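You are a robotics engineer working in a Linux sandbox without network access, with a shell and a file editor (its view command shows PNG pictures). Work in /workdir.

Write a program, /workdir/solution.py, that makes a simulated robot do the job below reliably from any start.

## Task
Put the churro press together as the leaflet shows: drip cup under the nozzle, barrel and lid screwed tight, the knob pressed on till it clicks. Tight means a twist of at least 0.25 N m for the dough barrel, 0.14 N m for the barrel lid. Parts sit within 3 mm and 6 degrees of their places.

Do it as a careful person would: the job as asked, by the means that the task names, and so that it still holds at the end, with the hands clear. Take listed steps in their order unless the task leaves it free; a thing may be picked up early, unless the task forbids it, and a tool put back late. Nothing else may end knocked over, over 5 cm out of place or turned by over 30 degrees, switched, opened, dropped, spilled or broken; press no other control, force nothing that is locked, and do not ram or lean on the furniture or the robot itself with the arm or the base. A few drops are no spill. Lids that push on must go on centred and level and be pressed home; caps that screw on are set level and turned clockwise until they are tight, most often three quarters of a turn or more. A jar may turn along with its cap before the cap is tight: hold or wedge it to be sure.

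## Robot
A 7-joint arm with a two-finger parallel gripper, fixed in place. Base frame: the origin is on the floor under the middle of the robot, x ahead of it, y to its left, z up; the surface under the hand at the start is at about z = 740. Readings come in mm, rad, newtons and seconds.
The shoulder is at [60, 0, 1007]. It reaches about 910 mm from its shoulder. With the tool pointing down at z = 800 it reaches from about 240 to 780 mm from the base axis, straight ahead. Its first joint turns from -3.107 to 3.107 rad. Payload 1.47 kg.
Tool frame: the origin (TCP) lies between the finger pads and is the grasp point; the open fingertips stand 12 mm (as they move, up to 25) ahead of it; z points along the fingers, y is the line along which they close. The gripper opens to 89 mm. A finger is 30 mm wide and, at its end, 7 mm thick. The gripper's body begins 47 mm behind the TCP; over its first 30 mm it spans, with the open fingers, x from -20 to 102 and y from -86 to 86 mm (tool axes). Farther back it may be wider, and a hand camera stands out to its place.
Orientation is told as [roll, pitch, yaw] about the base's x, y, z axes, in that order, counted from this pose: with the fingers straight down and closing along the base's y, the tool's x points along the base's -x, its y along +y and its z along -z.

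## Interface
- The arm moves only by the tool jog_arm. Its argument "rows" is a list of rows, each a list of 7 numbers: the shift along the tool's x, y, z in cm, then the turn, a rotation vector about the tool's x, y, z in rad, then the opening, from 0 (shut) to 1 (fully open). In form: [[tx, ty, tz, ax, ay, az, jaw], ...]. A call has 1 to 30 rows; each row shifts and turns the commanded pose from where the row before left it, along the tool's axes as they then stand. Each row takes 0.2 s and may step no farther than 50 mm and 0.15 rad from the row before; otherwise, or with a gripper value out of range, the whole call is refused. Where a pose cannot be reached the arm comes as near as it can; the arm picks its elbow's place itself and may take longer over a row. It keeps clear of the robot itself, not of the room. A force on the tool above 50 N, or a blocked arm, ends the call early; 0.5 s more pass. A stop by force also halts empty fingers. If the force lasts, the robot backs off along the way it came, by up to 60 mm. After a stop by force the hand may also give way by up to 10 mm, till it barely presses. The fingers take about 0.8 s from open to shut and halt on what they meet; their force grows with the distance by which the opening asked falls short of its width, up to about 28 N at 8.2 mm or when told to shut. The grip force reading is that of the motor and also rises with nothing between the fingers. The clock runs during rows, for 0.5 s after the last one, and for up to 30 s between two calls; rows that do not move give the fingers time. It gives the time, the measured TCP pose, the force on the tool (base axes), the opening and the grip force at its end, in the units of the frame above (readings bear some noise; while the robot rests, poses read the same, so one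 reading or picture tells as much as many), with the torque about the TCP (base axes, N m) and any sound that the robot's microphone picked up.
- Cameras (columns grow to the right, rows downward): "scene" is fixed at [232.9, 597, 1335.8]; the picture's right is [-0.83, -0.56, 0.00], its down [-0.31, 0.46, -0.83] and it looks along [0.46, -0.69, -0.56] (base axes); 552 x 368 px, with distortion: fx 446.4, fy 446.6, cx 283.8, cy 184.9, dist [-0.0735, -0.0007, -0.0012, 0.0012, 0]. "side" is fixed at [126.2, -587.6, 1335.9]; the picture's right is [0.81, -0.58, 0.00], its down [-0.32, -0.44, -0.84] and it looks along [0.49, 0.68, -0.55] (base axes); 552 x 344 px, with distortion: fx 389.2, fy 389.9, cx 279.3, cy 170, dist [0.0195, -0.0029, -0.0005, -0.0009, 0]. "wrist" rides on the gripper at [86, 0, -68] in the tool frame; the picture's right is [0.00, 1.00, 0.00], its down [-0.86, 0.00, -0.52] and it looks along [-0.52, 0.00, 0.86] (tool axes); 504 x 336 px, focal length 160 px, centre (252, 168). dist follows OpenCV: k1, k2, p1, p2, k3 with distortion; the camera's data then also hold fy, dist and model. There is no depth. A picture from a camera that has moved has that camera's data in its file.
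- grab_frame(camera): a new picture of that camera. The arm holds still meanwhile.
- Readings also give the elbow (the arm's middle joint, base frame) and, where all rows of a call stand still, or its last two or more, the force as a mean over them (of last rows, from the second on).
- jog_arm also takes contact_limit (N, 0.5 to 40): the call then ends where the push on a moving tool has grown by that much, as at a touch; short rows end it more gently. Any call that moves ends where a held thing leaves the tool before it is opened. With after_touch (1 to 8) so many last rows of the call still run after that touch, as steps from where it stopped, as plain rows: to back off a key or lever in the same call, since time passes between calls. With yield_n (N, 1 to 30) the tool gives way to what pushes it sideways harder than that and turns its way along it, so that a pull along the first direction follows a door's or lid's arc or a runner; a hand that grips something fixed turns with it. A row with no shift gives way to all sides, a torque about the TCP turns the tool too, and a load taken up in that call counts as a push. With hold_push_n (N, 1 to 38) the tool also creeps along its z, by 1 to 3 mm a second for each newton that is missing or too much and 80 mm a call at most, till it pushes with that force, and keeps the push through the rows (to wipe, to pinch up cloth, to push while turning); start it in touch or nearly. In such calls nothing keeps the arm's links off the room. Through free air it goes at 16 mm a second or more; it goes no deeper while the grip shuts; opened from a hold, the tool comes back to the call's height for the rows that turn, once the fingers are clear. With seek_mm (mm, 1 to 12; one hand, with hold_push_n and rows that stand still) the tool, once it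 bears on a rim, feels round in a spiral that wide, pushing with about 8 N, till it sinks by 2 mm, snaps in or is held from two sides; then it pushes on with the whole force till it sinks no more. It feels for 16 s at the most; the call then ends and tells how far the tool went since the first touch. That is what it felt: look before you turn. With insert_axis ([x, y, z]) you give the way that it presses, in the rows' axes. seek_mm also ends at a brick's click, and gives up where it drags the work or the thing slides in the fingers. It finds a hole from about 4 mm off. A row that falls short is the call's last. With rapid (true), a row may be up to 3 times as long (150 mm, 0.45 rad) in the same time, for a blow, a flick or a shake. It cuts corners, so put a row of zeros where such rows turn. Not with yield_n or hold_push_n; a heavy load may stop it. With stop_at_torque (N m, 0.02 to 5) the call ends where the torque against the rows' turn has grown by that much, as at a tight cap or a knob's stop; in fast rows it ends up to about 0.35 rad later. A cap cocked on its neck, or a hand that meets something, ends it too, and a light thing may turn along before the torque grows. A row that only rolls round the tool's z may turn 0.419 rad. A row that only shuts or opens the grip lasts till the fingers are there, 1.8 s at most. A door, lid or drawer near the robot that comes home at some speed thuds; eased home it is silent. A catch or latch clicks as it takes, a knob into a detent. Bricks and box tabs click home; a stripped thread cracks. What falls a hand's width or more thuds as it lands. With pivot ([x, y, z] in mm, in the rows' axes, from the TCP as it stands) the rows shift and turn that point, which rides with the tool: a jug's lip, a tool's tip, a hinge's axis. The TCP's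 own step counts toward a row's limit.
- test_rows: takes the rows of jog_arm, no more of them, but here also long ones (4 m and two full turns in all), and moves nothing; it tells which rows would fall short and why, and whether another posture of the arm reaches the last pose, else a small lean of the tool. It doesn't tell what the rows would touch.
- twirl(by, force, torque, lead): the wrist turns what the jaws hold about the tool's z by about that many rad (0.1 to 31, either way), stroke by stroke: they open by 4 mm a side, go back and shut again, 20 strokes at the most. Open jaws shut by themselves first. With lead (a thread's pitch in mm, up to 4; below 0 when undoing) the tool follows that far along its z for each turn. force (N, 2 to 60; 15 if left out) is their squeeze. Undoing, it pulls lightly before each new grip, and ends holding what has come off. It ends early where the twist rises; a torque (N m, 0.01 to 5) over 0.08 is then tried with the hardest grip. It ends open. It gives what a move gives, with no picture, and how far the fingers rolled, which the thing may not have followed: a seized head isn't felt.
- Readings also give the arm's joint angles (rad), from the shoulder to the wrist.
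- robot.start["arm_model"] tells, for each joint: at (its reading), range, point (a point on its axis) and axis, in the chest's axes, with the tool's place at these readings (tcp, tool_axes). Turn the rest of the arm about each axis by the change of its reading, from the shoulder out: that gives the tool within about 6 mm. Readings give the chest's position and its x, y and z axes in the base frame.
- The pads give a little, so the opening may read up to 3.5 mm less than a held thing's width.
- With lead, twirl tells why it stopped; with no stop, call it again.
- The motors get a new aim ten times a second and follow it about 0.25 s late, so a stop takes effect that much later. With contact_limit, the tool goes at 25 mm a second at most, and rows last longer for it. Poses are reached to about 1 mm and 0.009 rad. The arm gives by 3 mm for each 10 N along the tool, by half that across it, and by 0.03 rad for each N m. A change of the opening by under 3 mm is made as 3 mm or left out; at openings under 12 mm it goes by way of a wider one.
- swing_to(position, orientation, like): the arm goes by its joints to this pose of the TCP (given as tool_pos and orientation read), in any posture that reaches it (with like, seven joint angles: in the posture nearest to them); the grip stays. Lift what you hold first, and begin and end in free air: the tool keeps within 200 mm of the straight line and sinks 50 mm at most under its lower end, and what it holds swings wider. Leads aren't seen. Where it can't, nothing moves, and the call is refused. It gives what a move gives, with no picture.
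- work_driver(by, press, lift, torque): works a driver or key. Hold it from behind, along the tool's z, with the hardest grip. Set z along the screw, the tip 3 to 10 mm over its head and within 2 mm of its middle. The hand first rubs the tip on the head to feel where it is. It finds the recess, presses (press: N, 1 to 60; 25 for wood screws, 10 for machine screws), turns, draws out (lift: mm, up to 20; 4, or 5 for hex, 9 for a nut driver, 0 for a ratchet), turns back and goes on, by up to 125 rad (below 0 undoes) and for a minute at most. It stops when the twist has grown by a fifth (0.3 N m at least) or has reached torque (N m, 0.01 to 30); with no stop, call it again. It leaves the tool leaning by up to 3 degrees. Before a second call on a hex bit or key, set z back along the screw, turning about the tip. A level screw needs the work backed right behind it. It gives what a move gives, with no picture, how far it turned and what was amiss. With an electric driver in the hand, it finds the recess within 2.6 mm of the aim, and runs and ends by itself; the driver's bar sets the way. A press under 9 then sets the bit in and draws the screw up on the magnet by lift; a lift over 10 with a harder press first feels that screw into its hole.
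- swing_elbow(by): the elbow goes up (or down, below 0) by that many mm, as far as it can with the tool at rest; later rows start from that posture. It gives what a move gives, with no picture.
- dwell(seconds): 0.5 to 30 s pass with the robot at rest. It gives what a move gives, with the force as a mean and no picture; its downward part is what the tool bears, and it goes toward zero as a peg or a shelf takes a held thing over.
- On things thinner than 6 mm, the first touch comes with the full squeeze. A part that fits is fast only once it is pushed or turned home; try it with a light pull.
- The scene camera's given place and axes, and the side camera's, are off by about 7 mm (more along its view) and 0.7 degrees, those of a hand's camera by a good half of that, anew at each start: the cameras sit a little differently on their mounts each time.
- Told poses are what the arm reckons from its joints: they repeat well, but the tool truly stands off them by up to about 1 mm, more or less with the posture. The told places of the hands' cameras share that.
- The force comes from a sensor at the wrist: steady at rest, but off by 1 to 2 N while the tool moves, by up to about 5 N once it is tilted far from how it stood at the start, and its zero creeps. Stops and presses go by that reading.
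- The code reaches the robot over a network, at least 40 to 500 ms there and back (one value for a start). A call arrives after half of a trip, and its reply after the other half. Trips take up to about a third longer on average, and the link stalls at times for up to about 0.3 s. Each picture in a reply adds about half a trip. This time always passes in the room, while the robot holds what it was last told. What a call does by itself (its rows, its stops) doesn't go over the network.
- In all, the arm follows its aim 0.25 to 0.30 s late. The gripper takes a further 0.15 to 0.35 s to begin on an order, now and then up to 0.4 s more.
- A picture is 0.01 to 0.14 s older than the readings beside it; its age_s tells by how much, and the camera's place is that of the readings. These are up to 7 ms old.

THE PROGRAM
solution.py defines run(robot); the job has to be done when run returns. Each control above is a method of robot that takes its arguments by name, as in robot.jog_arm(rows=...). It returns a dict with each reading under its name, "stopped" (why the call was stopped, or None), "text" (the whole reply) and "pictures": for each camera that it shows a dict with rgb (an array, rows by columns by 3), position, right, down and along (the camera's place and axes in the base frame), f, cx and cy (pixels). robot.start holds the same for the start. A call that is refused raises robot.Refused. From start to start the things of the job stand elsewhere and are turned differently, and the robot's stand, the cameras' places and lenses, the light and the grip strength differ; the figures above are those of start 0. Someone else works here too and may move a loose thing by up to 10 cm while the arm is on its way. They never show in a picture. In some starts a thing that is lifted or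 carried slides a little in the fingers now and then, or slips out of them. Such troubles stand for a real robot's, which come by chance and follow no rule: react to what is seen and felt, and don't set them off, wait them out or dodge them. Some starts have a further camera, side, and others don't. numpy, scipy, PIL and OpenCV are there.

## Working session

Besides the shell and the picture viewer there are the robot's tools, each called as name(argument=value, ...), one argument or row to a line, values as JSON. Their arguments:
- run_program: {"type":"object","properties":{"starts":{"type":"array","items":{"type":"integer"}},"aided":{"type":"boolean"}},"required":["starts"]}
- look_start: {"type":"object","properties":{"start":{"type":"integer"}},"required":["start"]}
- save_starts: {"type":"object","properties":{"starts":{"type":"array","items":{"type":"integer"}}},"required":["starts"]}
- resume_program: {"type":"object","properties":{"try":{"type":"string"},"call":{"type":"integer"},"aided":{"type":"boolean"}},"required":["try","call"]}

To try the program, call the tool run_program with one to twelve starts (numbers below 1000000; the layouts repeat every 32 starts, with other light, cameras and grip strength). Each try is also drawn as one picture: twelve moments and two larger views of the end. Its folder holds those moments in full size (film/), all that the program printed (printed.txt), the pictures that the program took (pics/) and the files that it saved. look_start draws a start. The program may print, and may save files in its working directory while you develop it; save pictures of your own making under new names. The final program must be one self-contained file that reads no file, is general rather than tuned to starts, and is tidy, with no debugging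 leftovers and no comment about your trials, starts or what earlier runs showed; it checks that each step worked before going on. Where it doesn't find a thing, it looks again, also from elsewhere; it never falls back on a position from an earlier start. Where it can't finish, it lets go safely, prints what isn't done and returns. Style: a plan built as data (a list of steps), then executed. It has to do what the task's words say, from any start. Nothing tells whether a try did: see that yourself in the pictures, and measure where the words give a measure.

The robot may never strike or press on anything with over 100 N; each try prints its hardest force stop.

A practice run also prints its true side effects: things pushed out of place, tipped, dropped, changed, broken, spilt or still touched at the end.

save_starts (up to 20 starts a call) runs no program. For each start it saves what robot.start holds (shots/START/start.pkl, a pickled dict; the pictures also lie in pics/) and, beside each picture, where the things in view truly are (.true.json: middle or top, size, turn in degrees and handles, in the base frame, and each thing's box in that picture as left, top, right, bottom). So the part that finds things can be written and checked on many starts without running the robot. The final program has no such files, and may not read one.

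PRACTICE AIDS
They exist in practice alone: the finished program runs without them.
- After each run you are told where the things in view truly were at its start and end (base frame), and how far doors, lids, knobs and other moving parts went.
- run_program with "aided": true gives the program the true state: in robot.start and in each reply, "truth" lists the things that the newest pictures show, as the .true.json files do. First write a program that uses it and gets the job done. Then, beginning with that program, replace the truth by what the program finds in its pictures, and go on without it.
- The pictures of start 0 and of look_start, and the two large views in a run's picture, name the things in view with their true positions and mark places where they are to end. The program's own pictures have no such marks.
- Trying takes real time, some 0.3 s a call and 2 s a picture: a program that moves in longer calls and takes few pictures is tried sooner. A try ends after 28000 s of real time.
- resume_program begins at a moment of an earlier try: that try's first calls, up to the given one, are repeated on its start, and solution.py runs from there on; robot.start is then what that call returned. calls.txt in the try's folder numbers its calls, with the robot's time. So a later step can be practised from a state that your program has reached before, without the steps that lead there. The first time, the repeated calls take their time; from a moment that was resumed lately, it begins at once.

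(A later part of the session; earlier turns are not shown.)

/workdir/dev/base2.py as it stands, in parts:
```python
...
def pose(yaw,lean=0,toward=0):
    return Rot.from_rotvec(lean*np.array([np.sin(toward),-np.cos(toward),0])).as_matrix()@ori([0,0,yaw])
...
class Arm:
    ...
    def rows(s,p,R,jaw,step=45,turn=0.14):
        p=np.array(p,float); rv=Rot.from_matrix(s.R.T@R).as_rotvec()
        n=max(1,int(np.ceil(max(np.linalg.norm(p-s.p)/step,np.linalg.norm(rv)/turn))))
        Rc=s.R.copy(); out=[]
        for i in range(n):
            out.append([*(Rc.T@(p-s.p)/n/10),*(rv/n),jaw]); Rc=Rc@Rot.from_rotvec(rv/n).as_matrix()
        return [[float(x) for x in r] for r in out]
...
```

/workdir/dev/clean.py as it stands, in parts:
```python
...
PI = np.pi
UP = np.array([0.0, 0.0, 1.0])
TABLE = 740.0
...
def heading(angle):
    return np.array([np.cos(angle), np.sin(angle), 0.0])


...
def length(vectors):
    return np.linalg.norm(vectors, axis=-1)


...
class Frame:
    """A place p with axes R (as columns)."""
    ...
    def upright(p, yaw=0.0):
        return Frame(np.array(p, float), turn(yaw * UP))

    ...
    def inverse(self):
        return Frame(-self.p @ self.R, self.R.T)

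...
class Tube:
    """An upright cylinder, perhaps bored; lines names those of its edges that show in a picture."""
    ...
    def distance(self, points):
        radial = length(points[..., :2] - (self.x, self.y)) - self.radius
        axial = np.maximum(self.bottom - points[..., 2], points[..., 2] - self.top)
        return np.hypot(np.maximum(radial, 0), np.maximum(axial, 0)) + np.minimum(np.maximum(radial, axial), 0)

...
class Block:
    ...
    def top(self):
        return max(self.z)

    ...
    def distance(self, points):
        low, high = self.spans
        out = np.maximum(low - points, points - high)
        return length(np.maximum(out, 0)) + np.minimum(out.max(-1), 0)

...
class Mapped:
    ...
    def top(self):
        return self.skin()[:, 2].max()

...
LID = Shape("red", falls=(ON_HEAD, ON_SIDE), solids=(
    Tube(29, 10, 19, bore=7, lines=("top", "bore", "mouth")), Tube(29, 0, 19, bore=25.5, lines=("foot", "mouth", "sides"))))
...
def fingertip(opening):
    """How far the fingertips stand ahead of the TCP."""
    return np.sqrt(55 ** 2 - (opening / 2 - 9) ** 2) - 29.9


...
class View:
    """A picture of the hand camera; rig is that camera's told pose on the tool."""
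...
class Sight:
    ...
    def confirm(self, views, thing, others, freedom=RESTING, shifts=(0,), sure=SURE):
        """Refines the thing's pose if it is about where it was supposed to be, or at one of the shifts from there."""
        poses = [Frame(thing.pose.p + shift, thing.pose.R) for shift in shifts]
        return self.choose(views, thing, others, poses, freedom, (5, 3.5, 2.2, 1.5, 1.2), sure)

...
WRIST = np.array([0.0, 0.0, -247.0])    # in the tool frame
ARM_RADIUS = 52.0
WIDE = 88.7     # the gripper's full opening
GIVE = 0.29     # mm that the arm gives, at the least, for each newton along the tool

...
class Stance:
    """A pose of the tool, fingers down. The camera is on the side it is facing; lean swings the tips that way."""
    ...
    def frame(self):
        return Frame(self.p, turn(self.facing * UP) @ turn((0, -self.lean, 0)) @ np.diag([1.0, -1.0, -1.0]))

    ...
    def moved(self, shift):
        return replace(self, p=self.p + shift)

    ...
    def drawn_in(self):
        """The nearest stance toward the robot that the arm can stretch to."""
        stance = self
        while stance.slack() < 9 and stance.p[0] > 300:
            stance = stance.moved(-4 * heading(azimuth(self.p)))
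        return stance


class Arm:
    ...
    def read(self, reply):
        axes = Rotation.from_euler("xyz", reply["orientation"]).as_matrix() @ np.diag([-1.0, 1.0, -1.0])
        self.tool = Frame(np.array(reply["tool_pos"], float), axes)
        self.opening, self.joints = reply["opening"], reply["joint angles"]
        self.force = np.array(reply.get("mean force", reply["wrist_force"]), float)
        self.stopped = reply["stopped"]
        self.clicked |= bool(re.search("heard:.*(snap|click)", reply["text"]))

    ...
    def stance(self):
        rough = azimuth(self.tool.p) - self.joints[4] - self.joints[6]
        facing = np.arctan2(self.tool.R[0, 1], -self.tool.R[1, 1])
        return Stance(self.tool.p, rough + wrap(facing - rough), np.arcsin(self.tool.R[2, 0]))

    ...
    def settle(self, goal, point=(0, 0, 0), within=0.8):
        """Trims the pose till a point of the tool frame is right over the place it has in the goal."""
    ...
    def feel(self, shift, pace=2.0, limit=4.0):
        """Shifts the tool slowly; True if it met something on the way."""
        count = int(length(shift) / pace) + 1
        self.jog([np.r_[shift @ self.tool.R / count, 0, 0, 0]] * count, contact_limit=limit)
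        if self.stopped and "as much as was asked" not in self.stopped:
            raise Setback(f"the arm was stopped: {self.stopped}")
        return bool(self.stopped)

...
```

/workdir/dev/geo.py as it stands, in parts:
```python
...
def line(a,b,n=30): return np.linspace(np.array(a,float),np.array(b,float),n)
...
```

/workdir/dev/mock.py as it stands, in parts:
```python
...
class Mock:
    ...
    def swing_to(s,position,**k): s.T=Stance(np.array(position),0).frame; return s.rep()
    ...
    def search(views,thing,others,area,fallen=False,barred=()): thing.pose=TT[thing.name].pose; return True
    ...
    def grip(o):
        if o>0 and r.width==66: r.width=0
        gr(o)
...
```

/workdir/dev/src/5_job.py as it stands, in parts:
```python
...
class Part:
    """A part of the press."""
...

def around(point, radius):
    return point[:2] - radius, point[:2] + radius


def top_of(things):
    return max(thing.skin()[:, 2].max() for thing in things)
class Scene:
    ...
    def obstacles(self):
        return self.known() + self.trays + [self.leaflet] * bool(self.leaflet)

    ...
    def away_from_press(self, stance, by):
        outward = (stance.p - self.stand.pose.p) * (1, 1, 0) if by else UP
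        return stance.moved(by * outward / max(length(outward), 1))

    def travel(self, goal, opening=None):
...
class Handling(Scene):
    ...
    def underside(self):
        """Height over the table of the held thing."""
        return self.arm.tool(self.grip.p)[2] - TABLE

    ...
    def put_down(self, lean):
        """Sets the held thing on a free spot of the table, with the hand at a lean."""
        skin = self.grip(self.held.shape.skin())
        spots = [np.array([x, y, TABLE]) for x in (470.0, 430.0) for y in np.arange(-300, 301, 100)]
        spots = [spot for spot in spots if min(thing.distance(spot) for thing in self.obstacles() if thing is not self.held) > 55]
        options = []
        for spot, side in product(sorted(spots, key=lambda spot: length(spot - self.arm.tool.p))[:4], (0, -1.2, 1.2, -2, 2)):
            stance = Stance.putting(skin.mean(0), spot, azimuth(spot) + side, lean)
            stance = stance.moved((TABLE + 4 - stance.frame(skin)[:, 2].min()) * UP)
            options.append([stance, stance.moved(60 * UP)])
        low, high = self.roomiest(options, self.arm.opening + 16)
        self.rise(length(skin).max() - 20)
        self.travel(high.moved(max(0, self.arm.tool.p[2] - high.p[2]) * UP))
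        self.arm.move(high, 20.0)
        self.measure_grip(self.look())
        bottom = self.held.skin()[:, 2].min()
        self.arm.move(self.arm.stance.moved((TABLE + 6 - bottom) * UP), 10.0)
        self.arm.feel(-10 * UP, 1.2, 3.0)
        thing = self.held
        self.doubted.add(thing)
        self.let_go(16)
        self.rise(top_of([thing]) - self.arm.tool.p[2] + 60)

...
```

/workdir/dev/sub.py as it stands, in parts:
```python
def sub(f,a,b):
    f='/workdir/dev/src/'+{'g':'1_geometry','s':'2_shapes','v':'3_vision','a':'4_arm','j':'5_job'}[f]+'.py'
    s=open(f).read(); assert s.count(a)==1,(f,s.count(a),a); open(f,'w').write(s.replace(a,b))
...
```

```bash
cd /workdir; sed -n 481,942p dev/src/5_job.py
```

```text
        if self.held:
            hinges, angle = self.righting(part)
            sense = np.sign(hinges[0] @ self.arm.tool.R[:, 1]) if len(hinges) == 1 else -np.sign(self.arm.stance.lean - 0.3)
            self.put_down(self.arm.stance.lean + share * sense * angle)


# ------------------------------------------------------------------ the steps of the work

COLLAR_TOP = TABLE + STAND.height
THREAD_PITCH, THREAD_DEPTH = 3.0, 6.0
STRAIGHT = 0.04     # the most that a part may be tilted on its way in
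# The hand has to lean to get under the collar: the side of the camera, and the leans along the cup's way.
CUP_STYLES = ((1, (0.3, 0.3, 0.3, 0.3)), (-1, (0.0, 0.15, -0.05, -0.27)), (-1, (0.0, 0.15, -0.05, -0.22)))


class Job(Handling):
    """The skills that the plan calls on. Each can be begun again after a setback."""

    def survey(self):
        """Finds everything, and on the way the true place of the camera on the hand."""
        self.arm.unwind(Stance(np.array([520.0, 0.0, 1020.0]), 0.0))
        views = self.overview()
        self.sight.find_mount(views)
        foot = self.sight.guesses(views, LEAFLET_FOOT, TABLE, ((650, -300), (950, 300)), 1)[0]
        self.leaflet = Thing("leaflet", LEAFLET, foot @ Frame(np.zeros(3), turn((0, LEAFLET_LEAN, 0))))
        self.find([self.stand, *sorted(self.loose(), key=lambda thing: -thing.shape.solids[0].skin().max())], views)
        if self.stand.pose is None:
            raise Setback("the stand is not found")
        self.sight.fit(views, {thing: RESTING for thing in self.known()}, mount=MOUNT_DOUBT)
        for view in views:
            self.sight.blot(view, [thing for thing in self.known() if thing is not self.stand])
        self.background = views

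    def measure_stand(self):
        """Measures the stand from three sides, which also places the camera more exactly."""
        if self.measured:
            return
        top, views = np.r_[self.stand.pose.p[:2], top_of(self.press())], []
        for facing in azimuth(top) + np.array([-1.5, 0, 1.5]):
            options = [[Stance(top + lift * UP + 25 * heading(facing), facing).drawn_in()] for lift in (52, 75, 100, 180)]
            self.travel(self.roomiest(options, self.arm.opening)[0])
            views.append(self.look())
            self.track_press(views[-1:], close=True)
        self.track_press(views, close=True)
        if len(self.press()) == 1:
            self.sight.fit(views, {self.stand: ON_LEVEL}, self.known(), mount=MOUNT_DOUBT)
        self.measured = True

    # ---- lining up and checking

    def seat(self, part, height=None):
        """The place on the press's axis, as the part's guide shows it, at a height over the table."""
        return np.r_[self.things[part.guide].pose.p[:2], TABLE + (part.home if height is None else height)]

    def look_at_work(self):
        """Takes a picture and checks on the press in it, and on the thing in the fingers."""
        view = self.look()
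        if not self.measure_grip(view):
            raise Setback(f"the {self.held.name} is not in the fingers as it should be")
        self.track_press([view])

    def present(self, part):
        """Fetches a part and lines it up just over its entry."""
        if self.held is None:
            tips = self.seat(part, part.entry + part.hold + 12)
            self.pick(part, [lean for lean in LEANS if Stance.putting(
                (0, 0, fingertip(part.width)), tips + 15 * lean * UP, azimuth(tips), lean).reachable()])
        facings = azimuth(self.stand.pose.p) + np.arange(-2, 2.1, 0.5)
        if part.shape.period:
            facings = self.stand.pose.yaw + PI / 2 + PI * np.arange(-2, 2)
        hover = self.roomiest([[self.carrying(self.seat(part, part.entry + 7), facing)] for facing in facings],
                              self.arm.opening, self.press())[0]
        aside = 18 * UP - 22 * heading(hover.facing) + 30 * heading(hover.facing + PI / 2) * bool(part.shape.period)
        self.travel(hover.moved(aside).drawn_in())
        self.look_at_work()
        if part.shape.faint:
            self.gauge(part, hover.facing)
        self.arm.move(self.carrying(self.seat(part, part.entry + 7), hover.facing), 10.0)
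        self.line_up(part, part.entry + 3)

    def gauge(self, part, facing):
        """Feels how far down the held part reaches, by touching the end of the rod beside its hole."""
        self.arm.move(self.carrying(self.seat(part, part.entry + 10) + 7 * heading(facing + PI / 2), facing), 8.0)
        if self.arm.feel(-16 * UP, 1.2, 2.5):
            pose = self.arm.tool @ self.grip
            line = pose(part.shape.height / 2 * UP) - (self.arm.tool @ self.arm.rigs[-1] @ self.sight.mount).p
            self.grip = self.arm.tool.inverse() @ Frame(pose.p + line / line[2] * (part.entry - self.underside()), pose.R)
        self.rise(7)

    def line_up(self, part, height):
        """Puts the held part upright on the press's axis, at a height."""
        self.measure_grip(self.look())
        facing = self.arm.stance.facing
        if part.shape.period:
            facing += wrap(self.stand.pose.yaw + PI / 2 - self.held.pose.yaw, PI)
        self.arm.settle(self.carrying(self.seat(part, height), facing), self.grip.p, 0.6)

    def lower(self, part, height):
        """Lowers the held part till it rests on something; True if it stands straight there at about the given height."""
        for level, pace in ((part.entry - 6, 1.2), (height + 5, 4.0), (height - 3, 1.2)):
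            level = max(level, height - 3)
            if self.underside() > level + 0.5 and self.arm.feel((level - self.underside()) * UP, pace):
                break
        if part.torque and self.underside() < height + 2.5:
            self.arm.press(6)
        if part.torque or self.underside() > height + part.play:
            self.measure_grip(self.look())
        return self.underside() < height + part.play and self.held.pose.tilt < STRAIGHT * part.play / 2

    def insert(self, part, height):
        """Lowers the held part to a height, feeling for the way in where it catches."""
        for spiral in (3, 5, 7, 7):
            if self.lower(part, height):
                return
            if self.held.pose.tilt < STRAIGHT:
                self.arm.press(8, seek_mm=spiral)
                if self.lower(part, height):
                    return
            self.rise(7)
            self.line_up(part, self.underside())
        raise Setback(f"the {part.name} does not go in")

    def release(self, part, by):
        """Leaves the held part on the press."""
        self.placed = self.held
        self.let_go(by)
        self.placed.shape = part.fitted or part.shape

    def rise_clear(self):
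        """Goes up till the fingertips are over the press."""
        self.rise(max(5, top_of(self.press()) + 8 - self.arm.tool((0, 0, fingertip(self.arm.opening)))[2]))

    def overlook(self, part, side):
        """A view of a part's place in the press: from above, or for the cup from in front or behind."""
        top = np.r_[self.stand.pose.p[:2], top_of(self.press()) + 42]
        spots, facings = ((-35, 0), (-35, 30)), azimuth(top) + side + np.arange(-1, 1.1, 0.5)
        if part.shape is CUP:
            spots, facings = ((78 - 20 * abs(side), -45 + 25 * abs(side)), (40, 0)), self.stand.pose.yaw + PI * np.arange(-2, 3)
        options = [[Stance(top + lift * UP + ahead * heading(facing), facing).drawn_in()]
                   for facing, (ahead, lift) in product(facings, spots)]
        self.travel(self.roomiest(options, WIDE, facing=side)[0], WIDE)
        view = self.look()
        self.track_press([view], close=part.shape is not CUP and not side)
        return view

    def inspect(self, part):
        """Looks for a part on the press, from further sides unless it is seen in its place; True if it is there."""
        thing, views = self.things[part.name], []
        yaw = thing.pose.yaw if thing.pose and not part.shape.period else self.stand.pose.yaw + PI / 2
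        freedom, shifts = np.diag([2, 2, 3, 3, 3, 3]), [up * UP for up in np.arange(0, part.entry - part.home + 6, 6)]
        if part.shape is CUP:
            freedom, shifts = ON_LEVEL, [way * self.stand.pose.R[:, 0] for way in range(0, 70, 8)]
        thing.shape, self.placed = part.fitted or part.shape, thing
        for side in (0, 1.2, -1.2):
            thing.pose = Frame.upright(self.seat(part), yaw)
            views.append(self.overlook(part, side))
            thing.pose = Frame.upright(self.seat(part), yaw)
            seen = self.sight.confirm(views, thing, self.known(), freedom, shifts if side else shifts[:1])
            if seen and self.sits(part, part.home):
                thing.pose = Frame.upright(np.r_[thing.pose(part.shape.height * UP)[:2], TABLE + part.home], thing.pose.yaw)
                self.sight.fit(views, {thing: ON_LEVEL}, self.known())
                return True
        if not seen:
            thing.shape, thing.pose, self.placed = part.shape, None, None
        return False

    def sits(self, part, height):
        """Whether the part was last seen straight on the press's axis, at a height."""
        pose = self.things[part.name].pose
        miss = pose.p - self.seat(part, height)
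        askew = abs(wrap(pose.yaw - self.stand.pose.yaw - PI / 2, PI)) if part.shape.period else 0
        return length(miss[:2]) < 4 and -4.5 < miss[2] < 2.8 and max(pose.tilt, askew) < 0.08

    def check(self, part):
        if not self.inspect(part):
            raise Setback(f"the {part.name} is not in its place")
        self.mounted, self.placed = self.mounted + [self.placed], None

    def take_off(self, part):
        """Treats a part that sits amiss on the press as a loose one, to be picked up again."""
        self.things[part.name].shape, self.placed = part.shape, None

    def recover(self, part):
        """After a setback: gets the hand clear and finds out where the stand and the part are now."""
        thing = self.things[part.name] if part else None
        dropped = self.held and not self.still_held(part)
        if dropped:
            self.held = None
        if not self.held:
            self.arm.grip(self.arm.opening + 14)
        self.straighten_arm()
        self.rise(30)
        if self.stand.pose is None:
            return
        near = dropped and length((thing.pose.p - self.stand.pose.p)[:2]) < 130
        if dropped:
            thing.pose = None
        self.measure_stand()
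        if near or self.placed:
            self.inspect(part)
        if self.held and not (self.measure_grip(self.look()) and self.carrying(self.seat(part), 0.0).lean ** 2 < 0.4):
            self.put_down(self.arm.stance.lean)

    # ---- the cup

    def cup_way(self, part, side, leans):
        """Stances to set the cup down on the plate, then to push it in; side 1 has the camera toward the collar."""
        stand = self.stand.pose
        facing = azimuth(stand.p) + wrap(stand.yaw + PI * (side > 0) - azimuth(stand.p))
        tips = stand((60, 0, part.home + part.hold + 15 * leans[0]))
        way = [Stance.putting((0, 0, fingertip(part.width)), tips, facing, leans[0])]
        for away, lean in zip((95, 58, 25.5), leans[1:]):
            way.append(Stance.putting((15 * side, 0, fingertip(20)), stand((away, 0, part.home + 12)), facing, lean))
        return way

    def cup_style(self, part):
        """The one of CUP_STYLES that leaves the hand most room; None if none will do."""
        cup, rated = self.things[part.name], []
        for style in CUP_STYLES:
            way = self.cup_way(part, *style)
            if all(stance.reachable() for stance in way):
                tight = min(*self.clearance(way[:1], part.width + 12, [cup]), *self.clearance(way[1:], 20, [cup]))
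                room = self.clearance(way, part.width + 12, [self.stand, cup]).min()
                if tight > 2.5 and room > 7:
                    rated.append((tight + min(room, 20), style))
        return max(rated, default=(0, None))[1]

    def workable(self, part):
        """Whether the arm gets at the top of the press and at the cup's way in."""
        top = self.stand.pose.p + 295 * UP
        return Stance(top, azimuth(top)).reachable() and self.cup_style(part) is not None

    def shortest_slide(self, part):
        """The least shift of the stand, clear of other things, after which it is workable."""
        stand, origin = self.stand, self.stand.pose
        obstacles = [thing for thing in self.obstacles() if thing is not stand]
        skin = origin(STAND.skin())
        gap = min(8, *(thing.distance(skin).min() for thing in obstacles)) - 1
        try:
            for way, angle in product(np.arange(15, 200, 5), sorted(np.arange(-7, 9) * PI / 8, key=abs)):
                shift = -way * heading(azimuth(origin.p) + angle)
                swept = skin + np.linspace(0, 1, 6)[:, None, None] * shift
                stand.pose = Frame(origin.p + shift * (1 - 6 / way), origin.R)
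                if min(thing.distance(swept).min() for thing in obstacles) >= gap and self.workable(part):
                    return shift
            raise Setback("there is no place for the stand within reach")
        finally:
            stand.pose = origin

    def make_room(self, part):
        """Slides the stand by its collar, as little as will do, if the arm can't do the work where it stands."""
        if self.workable(part):
            return
        if self.held:
            self.put_down(self.arm.stance.lean)
        shift, origin = self.shortest_slide(part), self.stand.pose
        grasps = [Stance(origin(88 * UP), origin.yaw + PI / 2 + PI * turns) for turns in range(-2, 2)]
        grasp, hover = self.roomiest([[grasp, grasp.moved(35 * UP)] for grasp in grasps], WIDE, [self.stand])
        self.travel(hover, WIDE)
        self.track_press([self.look()])
        self.measured = False
        if self.arm.feel(grasp.p - self.arm.tool.p, 4.0, 5.0):
            raise Setback("the fingers met something over the collar")
        self.arm.grip(0)
        if abs(self.arm.opening - 2 * STAND.solids[1].radius) > 3:
            raise Setback("the fingers did not close on the collar")
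        self.arm.move(self.arm.stance.moved(shift + 1.5 * UP), 3.0)
        self.arm.grip(WIDE)
        self.shift_press(Frame(origin.p + shift, origin.R))
        self.rise(45)
        self.measure_stand()
        if not self.workable(part):
            raise Setback("the stand is still out of reach")

    def set_on_plate(self, part, way):
        """Fetches the cup and sets it down in front of the rails."""
        self.take_off(part)
        if not self.held:
            self.pick(part, [way[0].lean])
        for height in (STAND.height + 10, part.home + 22):
            self.travel(self.carrying(self.stand.pose((74, 0, height)), way[0].facing))
            self.look_at_work()
        self.arm.move(self.carrying(self.stand.pose((60, 0, part.home + 5)), way[0].facing), 8.0)
        self.arm.feel(-5.5 * UP, 1.2)
        self.release(part, 12)
        self.arm.move(way[1], 8.0)

    def push_cup(self, way, beyond):
        """Pushes the cup along the rails with the fingertips, so far beyond the end of its way."""
        front = self.stand.pose.R[:, 0]
        self.arm.grip(20)
        self.travel(way[1])
        try:
            self.arm.move(way[2], 5.0)
            self.arm.move(way[2].toward(way[3], 0.7), 4.0)
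            self.arm.settle(way[3].moved(6 * front), (0, 0, fingertip(20)))
            self.arm.feel(way[3].frame((0, 0, fingertip(20))) - beyond * front - self.arm.tool((0, 0, fingertip(20))), 1.0, 3.0)
        finally:
            self.arm.move(way[2], 10.0)

    def slide_in(self, part):
        """Slides the cup under the collar; it can't be pulled back from there, so it is eased up to its place."""
        self.make_room(part)
        cup, way, beyond = self.things[part.name], self.cup_way(part, *self.cup_style(part)), 0.8
        if not (self.placed and abs(self.stand.pose.local(cup.pose.p)[1]) < 6):
            self.set_on_plate(part, way)
        for _ in range(3):
            self.push_cup(way, beyond)
            self.inspect(part)
            short = self.stand.pose.local(cup.pose.p)[0] if self.placed else 0
            if short < 1.6:
                break
            beyond += min(short - 0.7, 2.5)
        self.check(part)

    # ---- the parts on the press's axis

    def drop_in(self, part):
        """Lets a flat part go in the mouth of the collar, with the fingertips just over the rim."""
        if not self.placed:
            self.present(part)
            tips = self.arm.tool((0, 0, fingertip(self.arm.opening)))[2] - 15 * abs(self.arm.stance.lean)
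            self.arm.feel((COLLAR_TOP + 0.7 - tips) * UP, 1.2)
            self.release(part, part.width + 9 - self.arm.opening)
            self.rise(20)
        elif not self.sits(part, part.home):
            self.coax(part)
        self.check(part)

    def coax(self, part):
        """Nudges a flat part that hangs on the collar's rim into the mouth, then taps it down."""
        axis, off = self.seat(part, 0), (self.placed.pose.p - self.seat(part)) * (1, 1, 0)
        facing = azimuth(axis) + wrap(np.arctan2(off[1], off[0]) + PI / 2 - azimuth(axis), PI)
        over = Stance.putting((0, 0, fingertip(18)), axis + (STAND.height + 30) * UP, facing)
        self.arm.grip(18)
        if length(off) > 3:
            outward = off / length(off)
            self.travel(over.moved((length(off) + 50) * outward))
            self.arm.feel(-29 * UP, 2.0)
            self.arm.feel(-(length(off) + 9) * outward, 1.5)
            self.rise(29)
        for quarter in (0, -np.sign(facing - azimuth(axis)) * PI / 2):
            self.travel(replace(over, facing=facing + quarter))
            self.arm.feel((part.home + part.shape.height - STAND.height - 30) * UP, 2.0, 3.0)
            self.arm.move(replace(over, facing=facing + quarter), 10.0)

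    def lower_in(self, part):
        """Lowers a part all the way to its place and lets go."""
        if not (self.placed and self.sits(part, part.home)):
            self.take_off(part)
            self.present(part)
            self.insert(part, part.home)
            self.release(part, 18)
            self.rise_clear()
        self.check(part)

    def screw_on(self, part):
        """Sets a part level on its thread and turns it till it is tight."""
        if not (self.placed and any(self.sits(part, part.home + up) for up in np.linspace(0, THREAD_DEPTH, 3))):
            self.take_off(part)
            self.present(part)
            self.insert(part, part.home + THREAD_DEPTH)
            self.release(part, 12)
            tips = self.seat(part, self.placed.pose.p[2] - TABLE + max(part.hold, 8))
            level = Stance.putting((0, 0, fingertip(part.width)), tips, self.arm.stance.facing)
        else:
            tips = self.seat(part, self.placed.pose.p[2] - TABLE + max(part.hold, 8))
            level = Stance.putting((0, 0, fingertip(part.width)), tips, azimuth(tips))
            self.travel(level.moved(55 * UP).drawn_in(), part.width + 14)
        self.arm.move(level, 5.0)
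        self.arm.settle(level)
        tight = self.arm.tighten(part.torque, THREAD_PITCH)
        self.rise_clear()
        if not tight:
            raise Setback(f"the {part.name} did not come tight")
        self.check(part)

    def snap_on(self, part):
        """Sets the knob on the rod and presses it with the shut fingers till it clicks."""
        if not (self.placed and self.sits(part, part.home + 1)):
            self.take_off(part)
            self.present(part)
            self.arm.clicked = False
            self.insert(part, part.home + 2)
            self.release(part, 16)
            self.rise_clear()
        if not self.arm.clicked:
            top = self.seat(part, part.home + 2 + part.shape.height)
            stance = Stance.putting((0, 0, fingertip(0)), top + 6 * UP, azimuth(top))
            self.arm.grip(0)
            self.travel(stance)
            self.arm.settle(stance)
            if self.arm.feel(-13 * UP, 1.2) and self.arm.tool.p[2] < stance.p[2] - 2.5:
                self.arm.press_till_click(48)
            self.arm.move(stance.moved(6 * UP), 6.0)
        if not self.arm.clicked:
            raise Setback(f"the {part.name} did not click")
        self.check(part)

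    def withdraw(self):
        """Puts down what the hand still holds and takes it well away from the press."""
        if self.held:
            self.put_down(self.arm.stance.lean)
        self.travel(Stance(np.array([480.0, 0.0, 1060.0]), 0.0), WIDE)


# ------------------------------------------------------------------ the plan

@dataclass(frozen=True)
class Step:
    what: str
    skill: object
    part: Part = None


TRIES = 6
PLAN = [
    Step("find the parts", Job.survey),
    Step("measure the stand", Job.measure_stand),
    Step("slide the drip cup under the collar", Job.slide_in,
         Part("drip cup", CUP, width=56, hold=2.5, waist=11, home=14, entry=14, fitted=replace(CUP, shiny=True))),
    Step("put the star nozzle into the collar", Job.drop_in,
         Part("star nozzle", NOZZLE, width=49, hold=8, waist=15, home=60, entry=94)),
    Step("lay the sealing ring on the nozzle", Job.drop_in,
         Part("sealing ring", RING, width=49, hold=-0.7, waist=3, home=78, entry=94, squeeze=37.5, fitted=SUNK_RING)),
    Step("screw the dough barrel tight", Job.screw_on,
         Part("dough barrel", BARREL, width=49, hold=78, waist=55, home=84, entry=94, torque=0.35)),
    Step("put the plunger into the barrel", Job.lower_in,
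         Part("plunger", PLUNGER, width=10, hold=118, waist=62, home=84, entry=194, guide="dough barrel", play=9,
              fitted=ROD)),
    Step("screw the barrel lid tight", Job.screw_on,
         Part("barrel lid", LID, width=58, hold=2.5, waist=9.5, home=183.5, entry=250, guide="dough barrel", torque=0.2)),
    Step("put the cross handle on the rod", Job.lower_in,
         Part("cross handle", HANDLE, width=22, hold=2.5, waist=9, home=224, entry=250, guide="barrel lid", play=8)),
    Step("press the top knob on till it clicks", Job.snap_on,
         Part("top knob", KNOB, width=26, hold=3, waist=15, home=242, entry=250, guide="cross handle")),
]


def carry_out(job, step, troubles):
    """Does a step, sorting things out and beginning it again after a setback; True once it has worked."""
    for attempt in range(TRIES):
        try:
            if attempt:
                job.recover(step.part)
            step.skill(job, *[step.part] * bool(step.part))
            return True
        except troubles as trouble:
            print(f"While trying to {step.what}: {trouble}")
    return False


def run(robot):
    job, troubles = Job(robot, [step.part for step in PLAN if step.part]), (Setback, robot.Refused)
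    for number, step in enumerate(PLAN):
        if not carry_out(job, step, troubles):
            print("Not done: " + "; ".join(left.what for left in PLAN[number:]))
            break
    try:
        job.withdraw()
    except troubles as trouble:
        print(f"While taking the hand away: {trouble}")
```

```bash
cd /workdir; cat dev/harness.py; cat dev/build.sh; cat dev/res.py; cat dev/cup.py; awk 'length>120 {print FILENAME": "FNR": "length}' dev/src/*.py; ls; ls runs | tail -5
```

```text
# ======================= development harness =======================
import pickle as _pk, time as _tm, traceback as _tb
np.set_printoptions(suppress=True,precision=1,linewidth=200)
_LOG=[]; _TR={}
def _brief(r):
    skip=('t:','tool_pos','orientation','wrist_force','moment','opening','finger_force','joint','elbow','chest','mean force','stopped')
    ex=[l for l in r['text'].split('\n') if not l.startswith(skip)]
    return f"t{r['t']} {r['tool_pos']} {r['orientation']} F{r.get('mean force',r['wrist_force'])} o{r['opening']} g{r['finger_force']} {r['stopped'] or ''} {ex or ''}"
class _Robot:
    def __init__(s,r): s.r=r; s.start=r.start; s.Refused=r.Refused; s.n=0; s.last=r.start; s.shots=[]
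    def __getattr__(s,name):
        def call(**kw):
            if _J: _ST[s.n]=_snap(_J[0])
            r=getattr(s.r,name)(**kw); s.n+=1
            for t in r.get('truth',[]) or []: _TR[t['name']]=t
            if name=='grab_frame':
                s.shots.append({'pictures':r['pictures'],'truth':r.get('truth'),'state':s.last,'rig':_snap(_J[0])['rig'] if _J else None,'call':s.n}); _say(f'#{s.n} PIC {len(s.shots)-1}')
            else:
                s.last=r; _say(f"#{s.n} {name[:4]}{len(kw.get('rows',[]))} {({k:v for k,v in kw.items() if k not in('rows','insert_axis')}) or ''} {_brief(r)}")
            return r
        return call
_F=open('log.txt','w')
def _say(*a): print(*a,file=_F,flush=True)
def _err(thing):
    t=_TR.get({'stand':'press stand','press':'press stand'}.get(thing.name,thing.name))
    if t is None or thing.pose is None: return ""
    if not hasattr(thing.shape.solids[0],"top"): thing=replace(thing,shape=RING)
    c=thing.pose((18,0,47) if thing.name in('stand','press') else (0,0,thing.shape.height/2))
    return f"err{c-np.array(t['centre'])} true{t['centre']} y{t['yaw']:.0f} tilt{t['tilt']}"
def _enc(sh):
    N={k:v for k,v in globals().items() if isinstance(v,Shape)}
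    def so(x):
        if isinstance(x,Mapped): return (so(x.solid),x.matrix,x.shift)
        return next((k,i) for k,v in N.items() for i,y in enumerate(v.solids) if y is x)
    return next((k for k,v in N.items() if v is sh),None) or ('STAND' if len(sh.solids)>1 else 'RING',[so(x) for x in sh.solids],sh.shiny)
def _wrap_sight(name):
    f=getattr(Sight,name)
    def g(self,views,thing,others,*a,**k):
        before=thing.pose; m=[]; me=Sight.merit
        def merit(s,v,t,o):
            x=me(s,v,t,o); m.append(f"{s.support(v,t,o):.2f}/{s.tint(v,t,o):.2f}"); return x
        Sight.merit=merit
        ok=f(self,views,thing,others,*a,**k); Sight.merit=me
        p=thing.pose
        _say(f"     {name} {thing.name} {'ok' if ok else 'FAILED'} {' '.join(m[:6])}",*([] if p is None else [p.p,f"y{np.degrees(p.yaw):.1f} tilt{np.degrees(p.tilt):.1f}",'' if before is None else f"d{p.p-before.p}",_err(thing)]))
        _LOG.append((name,len(_R[0].shots)-1,len(views),thing.name,ok,mvec(self.mount),{t.name:(t.pose.p,t.pose.R,_enc(t.shape)) for t in [*others,thing] if t.pose is not None},None if before is None else (before.p,before.R)))
        return ok
    setattr(Sight,name,g)
def mvec(m): return np.r_[m.p,Rotation.from_matrix(m.R).as_rotvec()*100]
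_wrap_sight('confirm'); _wrap_sight('search'); _wrap_sight('study')
def _wrap_job(name):
    f=getattr(Job,name)
    def g(self,*a,**k):
        _say(f"== {name} {getattr(a[0],'name','') if a else ''}"); return f(self,*a,**k)
    setattr(Job,name,g)
for _n in ('pick','present','insert','inspect','find','let_go','recover','turn_up','put_down','examine','take','coax','measure_stand'):
    if hasattr(Job,_n): _wrap_job(_n)
_J=[]; _ST={}
_ji=Job.__init__
def _jinit(s,*a): _ji(s,*a); _J[:]=[s]
Job.__init__=_jinit
def _snap(j):
    f=lambda p:None if p is None else (p.p,p.R)
    return dict(mount=f(j.sight.mount),things={n:f(t.pose) for n,t in j.things.items()},trays=[f(t.pose) for t in j.trays],leaflet=j.leaflet and f(j.leaflet.pose),
        measured=j.measured,mounted=[t.name for t in j.mounted],placed=j.placed and j.placed.name,held=j.held and j.held.name,grip=f(j.grip),clicked=j.arm.clicked,jaw=j.arm.jaw,rig=(np.mean([r.p for r in j.arm.rigs],0),Rotation.from_matrix([r.R for r in j.arm.rigs]).mean().as_matrix()),misread=j.misread)
PARTS={s.part.name.split()[-1]:s.part for s in PLAN if s.part}
def restore(robot,run,call,st=None):
    st=st or _pk.load(open(f'/workdir/runs/{run}/states.pkl','rb'))[call]; F=lambda e:None if e is None else Frame(*e)
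    robot.start=dict(robot.start); robot.start['pictures']=robot.grab_frame(camera='wrist')['pictures']
    if 'tool_pos' not in robot.start: robot.start.update({k:v for k,v in robot.dwell(seconds=.5).items() if k!='pictures'})
    j=Job(robot,PARTS.values()); j.sight.mount=F(st['mount']); j.arm.rigs=[F(st['rig'])]*30; j.misread=st.get('misread'); j.arm.jaw=st['jaw']
    for n,e in st['things'].items(): j.things[n].pose=F(e)
    j.trays=[Thing('tray',TRAY,F(e)) for e in st['trays']]; j.leaflet=st['leaflet'] and Thing('leaflet',LEAFLET,F(st['leaflet']))
    j.measured=st['measured']; j.arm.clicked=st['clicked']; j.grip=F(st['grip']); j.mounted=[j.things[n] for n in st['mounted']]
    j.placed=j.things.get(st['placed']); j.held=j.things.get(st['held'])
    for p in PARTS.values():
        if j.things[p.name] in j.press(): j.things[p.name].shape=p.fitted or p.shape
    return j
def go_on(job,first,last=99):
    for step in PLAN[first:last]:
        if not carry_out(job,step,(Setback,job.arm.robot.Refused)): print('gave up',step.what); return False
    return True
def truth(n):
    t=next(v for k,v in _TR.items() if k.endswith(n)); return t['centre'],t['tilt']
_si=Setback.__init__
def _sinit(s,*a): _say('!!!! SETBACK',*a); Exception.__init__(s,*a)
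Setback.__init__=_sinit
_run=run; _R=[None]
def run(robot):
    r=_R[0]=_Robot(robot); t0=_tm.process_time()
    try: _run(r)
    except Exception: _say(_tb.format_exc()); print(_tb.format_exc()[-600:])
    finally:
        _pk.dump(r.shots,open('shots.pkl','wb')); _pk.dump(_LOG,open('fits.pkl','wb')); _pk.dump(_ST,open('states.pkl','wb')); _pk.dump(robot.start,open('start.pkl','wb'))
        print('calls',r.n,'pics',len(r.shots),'cpu',round(_tm.process_time()-t0))
#!/bin/bash
cd /workdir; cat dev/src/[0-9]*.py > dev/clean.py
if [ "$1" = final ]; then cp dev/clean.py solution.py; else cat dev/clean.py dev/harness.py > solution.py; fi
python -c "import ast;ast.parse(open('solution.py').read())" && python -m pyflakes dev/clean.py 2>/dev/null; wc -l solution.py
# compact verdict from the truth saved with the last pictures of aided runs
import sys,glob,pickle,re,numpy as np
for d in sorted(glob.glob(f'/workdir/runs/{sys.argv[1]}*')):
    log=open(d+'/log.txt').read()
    sb=re.findall(r'SETBACK (.*)',log); sk=len(re.findall('seek_mm',log))
    weak=[(m[0],float(m[1])) for m in re.findall(r'confirm ([a-z ]+) ok (\d\.\d\d)/',log) if float(m[1])<0.45]
    fails=re.findall(r'(?:confirm|search) ([a-z ]+) FAILED',log)
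    print(d.split('/')[-1],'setbacks',sb,'seeks',sk,'fails',fails,'weak',weak,'thud' if 'thud' in log else '','CRASH' if 'Traceback' in log else '')
import pickle,glob,numpy as np,sys,re
np.set_printoptions(suppress=True,precision=1,linewidth=170)
for d in sorted(sum([glob.glob(f'runs/{p}*') for p in sys.argv[1:]],[])):
    T={}
    for s in pickle.load(open(d+'/shots.pkl','rb')):
        for t in s['truth'] or []: T[t['name']]=t
    st=T['press stand']; y=np.radians(st['yaw']-90); f=np.array([np.cos(y),np.sin(y)]); l=np.array([-f[1],f[0]]); ax=np.array(st['centre'][:2])-18*f
    ax2=np.mean([T[n]['centre'][:2] for n in ('dough barrel','barrel lid','sealing ring','star nozzle')],0)
    c=np.array(T['drip cup']['centre'][:2])
    log=open(d+'/log.txt').read(); seg=log[log.find('== inspect drip'):log.find('== present star')]
    est=re.findall(r'confirm drip cup ok.*? d\[(.*?)\] err\[(.*?)\]',seg)
    pushes=re.findall(r"contact_limit': 3.0\} (.*)",log[:log.find('== present star')])
    print(d[5:],f"yaw{st['yaw']:.0f}",np.array([(c-ax)@f,(c-ax)@l]),np.array([(c-ax2)@f,(c-ax2)@l]),[(round(np.array(a.split(),float)[:2]@f,1),round(np.array(b.split(),float)[:2]@f,1)) for a,b in est],[('stop' if 'stopped' in p else '-') for p in pushes])
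dev/src/2_shapes.py: 58: 124
dev/src/3_vision.py: 127: 125
dev/src/3_vision.py: 194: 121
dev/src/3_vision.py: 256: 121
dev/src/4_arm.py: 44: 124
dev/src/4_arm.py: 100: 132
dev/src/4_arm.py: 187: 125
dev/src/5_job.py: 131: 122
dev/src/5_job.py: 263: 122
dev/src/5_job.py: 379: 123
dev/src/5_job.py: 425: 130
dev/src/5_job.py: 427: 125
dev/src/5_job.py: 478: 121
dev/src/5_job.py: 483: 124
dev/src/5_job.py: 520: 122
dev/src/5_job.py: 567: 122
dev/src/5_job.py: 579: 122
dev/src/5_job.py: 618: 128
dev/src/5_job.py: 640: 124
dev/src/5_job.py: 777: 128
dev/src/5_job.py: 912: 122
dev
pics
runs
shots
solution.py
start0
044_start27
044_start28
044_start29
044_start30
044_start31
```

```bash
cd /workdir; cat dev/sub.py; for f in dev/src/*.py; do awk -v f=$f 'length>120 {print f": "FNR": "$0}' $f; done
```

```text
def sub(f,a,b):
    f='/workdir/dev/src/'+{'g':'1_geometry','s':'2_shapes','v':'3_vision','a':'4_arm','j':'5_job'}[f]+'.py'
    s=open(f).read(); assert s.count(a)==1,(f,s.count(a),a); open(f,'w').write(s.replace(a,b))
def cut(f,a,b,new):
    p='/workdir/dev/src/'+{'g':'1_geometry','s':'2_shapes','v':'3_vision','a':'4_arm','j':'5_job'}[f]+'.py'
    s=open(p).read(); i=s.index(a); j=s.index(b,i) if b else len(s); open(p,'w').write(s[:i]+new+s[j:])
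dev/src/2_shapes.py: 58:     Tube(29, 10, 19, bore=7, lines=("top", "bore", "mouth")), Tube(29, 0, 19, bore=25.5, lines=("foot", "mouth", "sides"))))
dev/src/3_vision.py: 127:                         rows[:, things.index(thing)] = np.c_[way, np.cross(points @ pose.R.T, way) / 100] @ freedoms[thing].T
dev/src/3_vision.py: 194:         """The likeliest poses of a shape that rests at a height within an area, by its outline and colour from above."""
dev/src/3_vision.py: 256:         """Looks for the thing in an area, but not at the barred places; with fallen also for one that is not upright."""
dev/src/4_arm.py: 44:         """Stances on the straight way to another, with no part of the hand going much farther than spacing between them."""
dev/src/4_arm.py: 100:         rig = Frame(np.mean([rig.p for rig in self.rigs], 0), Rotation.from_matrix([rig.R for rig in self.rigs]).mean().as_matrix())
dev/src/4_arm.py: 187:         self.read(self.robot.swing_to(position=goal.p.tolist(), orientation=angles.tolist(), like=[0, 0, 0, 1.6, 0, 1.6, 0]))
dev/src/5_job.py: 131:         for out, back, height, inward in product((0, 70), (0, 70), np.arange(lowest, max(lowest + 1, 1150), 25), (0, 80)):
dev/src/5_job.py: 263:         if not (self.sight.confirm(views, body, others) or self.sight.search(views, body, others, around(before.p, 130))):
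dev/src/5_job.py: 379:         """Finds how the held thing lies between the pads, where it may have slid down or swung; False if it isn't seen."""
dev/src/5_job.py: 425:         spots = [spot for spot in spots if min(thing.distance(spot) for thing in self.obstacles() if thing is not self.held) > 55]
dev/src/5_job.py: 427:         for spot, side in product(sorted(spots, key=lambda spot: length(spot - self.arm.tool.p))[:4], (0, -1.2, 1.2, -2, 2)):
dev/src/5_job.py: 478:         """Sets a fallen part on a free spot, turned toward upright by up to a quarter turn if there is room for that."""
dev/src/5_job.py: 483:             sense = np.sign(hinges[0] @ self.arm.tool.R[:, 1]) if len(hinges) == 1 else -np.sign(self.arm.stance.lean - 0.3)
dev/src/5_job.py: 520:             options = [[Stance(top + lift * UP + 25 * heading(facing), facing).drawn_in()] for lift in (52, 75, 100, 180)]
dev/src/5_job.py: 567:             self.grip = self.arm.tool.inverse() @ Frame(pose.p + line / line[2] * (part.entry - self.underside()), pose.R)
dev/src/5_job.py: 579:         """Lowers the held part till it rests on something; True if it stands straight there at about the given height."""
dev/src/5_job.py: 618:             spots, facings = ((78 - 20 * abs(side), -45 + 25 * abs(side)), (40, 0)), self.stand.pose.yaw + PI * np.arange(-2, 3)
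dev/src/5_job.py: 640:                 thing.pose = Frame.upright(np.r_[thing.pose(part.shape.height * UP)[:2], TABLE + part.home], thing.pose.yaw)
dev/src/5_job.py: 777:             self.arm.feel(way[3].frame((0, 0, fingertip(20))) - beyond * front - self.arm.tool((0, 0, fingertip(20))), 1.0, 3.0)
dev/src/5_job.py: 912:          Part("barrel lid", LID, width=58, hold=2.5, waist=9.5, home=183.5, entry=250, guide="dough barrel", torque=0.2)),
```

View /workdir/start0/pics/000_side.png

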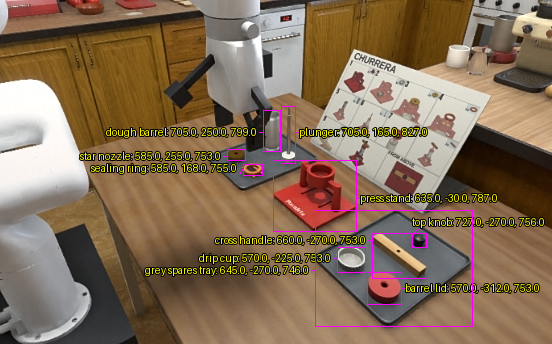

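```bash
cd /workdir; cat > /tmp/ed.py <<'E'
exec(open('/workdir/dev/sub.py').read())
sub('s','''    Tube(29, 10, 19, bore=7, lines=("top", "bore", "mouth")), Tube(29, 0, 19, bore=25.5, lines=("foot", "mouth", "sides"))))''',
'''    Tube(29, 10, 19, bore=7, lines=("top", "bore", "mouth")),
    Tube(29, 0, 19, bore=25.5, lines=("foot", "mouth", "sides"))))''')
sub('v','''                        rows[:, things.index(thing)] = np.c_[way, np.cross(points @ pose.R.T, way) / 100] @ freedoms[thing].T
''','''                        twist = np.cross(points @ pose.R.T, way) / 100
                        rows[:, things.index(thing)] = np.c_[way, twist] @ freedoms[thing].T
''')
sub('v','"""The likeliest poses of a shape that rests at a height within an area, by its outline and colour from above."""',
 '"""The likeliest poses of a shape that rests at a height in an area, by its outline and colour from above."""')
sub('v','"""Looks for the thing in an area, but not at the barred places; with fallen also for one that is not upright."""',
 '"""Looks for the thing in an area, but not at the barred places; with fallen also for one that lies over."""')
sub('a','"""Stances on the straight way to another, with no part of the hand going much farther than spacing between them."""',
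 '"""Stances on the straight way to another; no part of the hand goes much over spacing between them."""')
sub('a','''        rig = Frame(np.mean([rig.p for rig in self.rigs], 0), Rotation.from_matrix([rig.R for rig in self.rigs]).mean().as_matrix())
        view = View(picture, rig, self.opening)
''','''        axes = Rotation.from_matrix([rig.R for rig in self.rigs]).mean().as_matrix()
        view = View(picture, Frame(np.mean([rig.p for rig in self.rigs], 0), axes), self.opening)
''')
sub('a','''        self.read(self.robot.swing_to(position=goal.p.tolist(), orientation=angles.tolist(), like=[0, 0, 0, 1.6, 0, 1.6, 0]))''',
'''        self.read(self.robot.swing_to(position=goal.p.tolist(), orientation=angles.tolist(), like=ELBOW_UP))''')
sub('a','ARM_RADIUS = 52.0\n','ARM_RADIUS = 52.0\nELBOW_UP = [0, 0, 0, 1.6, 0, 1.6, 0]    # joint angles\n')
sub('j','''        for out, back, height, inward in product((0, 70), (0, 70), np.arange(lowest, max(lowest + 1, 1150), 25), (0, 80)):
''','''        heights = np.arange(lowest, max(lowest + 1, 1150), 25)
        for out, back, height, inward in product((0, 70), (0, 70), heights, (0, 80)):
''')
sub('j','''        if not (self.sight.confirm(views, body, others) or self.sight.search(views, body, others, around(before.p, 130))):
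''','''        nearby = before.p[:2] - 130, before.p[:2] + 130
        if not (self.sight.confirm(views, body, others) or self.sight.search(views, body, others, nearby)):
''')
sub('j','''def around(point, radius):
    return point[:2] - radius, point[:2] + radius


''','')
sub('j','"""Finds how the held thing lies between the pads, where it may have slid down or swung; False if it isn\'t seen."""',
 '"""Finds how the held thing lies between the pads, where it may have slid or swung; False if it isn\'t seen."""')
sub('j','''        spots = [np.array([x, y, TABLE]) for x in (470.0, 430.0) for y in np.arange(-300, 301, 100)]
        spots = [spot for spot in spots if min(thing.distance(spot) for thing in self.obstacles() if thing is not self.held) > 55]
        options = []
        for spot, side in product(sorted(spots, key=lambda spot: length(spot - self.arm.tool.p))[:4], (0, -1.2, 1.2, -2, 2)):
''','''        others = [thing for thing in self.obstacles() if thing is not self.held]
        spots = [np.array([x, y, TABLE]) for x in (470.0, 430.0) for y in np.arange(-300, 301, 100)]
        spots = sorted((spot for spot in spots if min(thing.distance(spot) for thing in others) > 55),
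                       key=lambda spot: length(spot - self.arm.tool.p))
        options = []
        for spot, side in product(spots[:4], (0, -1.2, 1.2, -2, 2)):
''')
sub('j','"""Sets a fallen part on a free spot, turned toward upright by up to a quarter turn if there is room for that."""',
 '"""Sets a fallen part on a free spot, turned toward upright by up to a quarter turn if there is room to."""')
sub('j','''            sense = np.sign(hinges[0] @ self.arm.tool.R[:, 1]) if len(hinges) == 1 else -np.sign(self.arm.stance.lean - 0.3)
            self.put_down(self.arm.stance.lean + share * sense * angle)
''','''            lean = self.arm.stance.lean
            sense = np.sign(hinges[0] @ self.arm.tool.R[:, 1] if len(hinges) == 1 else 0.3 - lean)
            self.put_down(lean + share * sense * angle)
''')
sub('j','''            options = [[Stance(top + lift * UP + 25 * heading(facing), facing).drawn_in()] for lift in (52, 75, 100, 180)]
''','''            over = Stance(top + 25 * heading(facing), facing)
            options = [[over.moved(lift * UP).drawn_in()] for lift in (52, 75, 100, 180)]
''')
sub('j','''            self.grip = self.arm.tool.inverse() @ Frame(pose.p + line / line[2] * (part.entry - self.underside()), pose.R)
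''','''            felt = pose.p + line / line[2] * (part.entry - self.underside())
            self.grip = self.arm.tool.inverse() @ Frame(felt, pose.R)
''')
sub('j','"""Lowers the held part till it rests on something; True if it stands straight there at about the given height."""',
 '"""Lowers the held part till it rests on something; True if it stands straight at about the given height."""')
sub('j','''            spots, facings = ((78 - 20 * abs(side), -45 + 25 * abs(side)), (40, 0)), self.stand.pose.yaw + PI * np.arange(-2, 3)
''','''            spots = (78 - 20 * abs(side), -45 + 25 * abs(side)), (40, 0)
            facings = self.stand.pose.yaw + PI * np.arange(-2, 3)
''')
sub('j','''                thing.pose = Frame.upright(np.r_[thing.pose(part.shape.height * UP)[:2], TABLE + part.home], thing.pose.yaw)
''','''                top = thing.pose(part.shape.height * UP)
                thing.pose = Frame.upright(np.r_[top[:2], TABLE + part.home], thing.pose.yaw)
''')
sub('j','''        front = self.stand.pose.R[:, 0]
        self.arm.grip(20)
''','''        front, tips = self.stand.pose.R[:, 0], (0, 0, fingertip(20))
        self.arm.grip(20)
''')
sub('j','''            self.arm.settle(way[3].moved(6 * front), (0, 0, fingertip(20)))
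            self.arm.feel(way[3].frame((0, 0, fingertip(20))) - beyond * front - self.arm.tool((0, 0, fingertip(20))), 1.0, 3.0)
''','''            self.arm.settle(way[3].moved(6 * front), tips)
            self.arm.feel(way[3].frame(tips) - beyond * front - self.arm.tool(tips), 1.0, 3.0)
''')
sub('j','''         Part("barrel lid", LID, width=58, hold=2.5, waist=9.5, home=183.5, entry=250, guide="dough barrel", torque=0.2)),
''','''         Part("barrel lid", LID, width=58, hold=2.5, waist=9.5, home=183.5, entry=250, guide="dough barrel",
              torque=0.2)),
''')
sub('j','''        outward = (stance.p - self.stand.pose.p) * (1, 1, 0) if by else UP
        return stance.moved(by * outward / max(length(outward), 1))
''','''        if self.stand.pose is None:
            return stance
        outward = (stance.p - self.stand.pose.p) * (1, 1, 0)
        return stance.moved(by * outward / max(length(outward), 1))
''')
E
python /tmp/ed.py; dev/build.sh; awk 'length>120 {print FILENAME": "FNR": "length}' dev/src/*.py; grep -n "around" dev/src/*.py; time python dev/mock.py '[0,7,21]' | tail -20
```

```text
1918 solution.py
0 | n166 t300 cpu18 | slid0 0.3 | lid:pick c4 l0.00
7 | n166 t311 cpu18 | cup:pick c2 l0.00 | slid0 -0.27 | lid:pick c2 l0.00
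21 | n173 t323 cpu17 | cup:pick c2 l0.00 | slid35 -0.22 | lid:pick c2 l0.00
real	0m54.070s
user	0m53.682s
sys	0m0.231s
```

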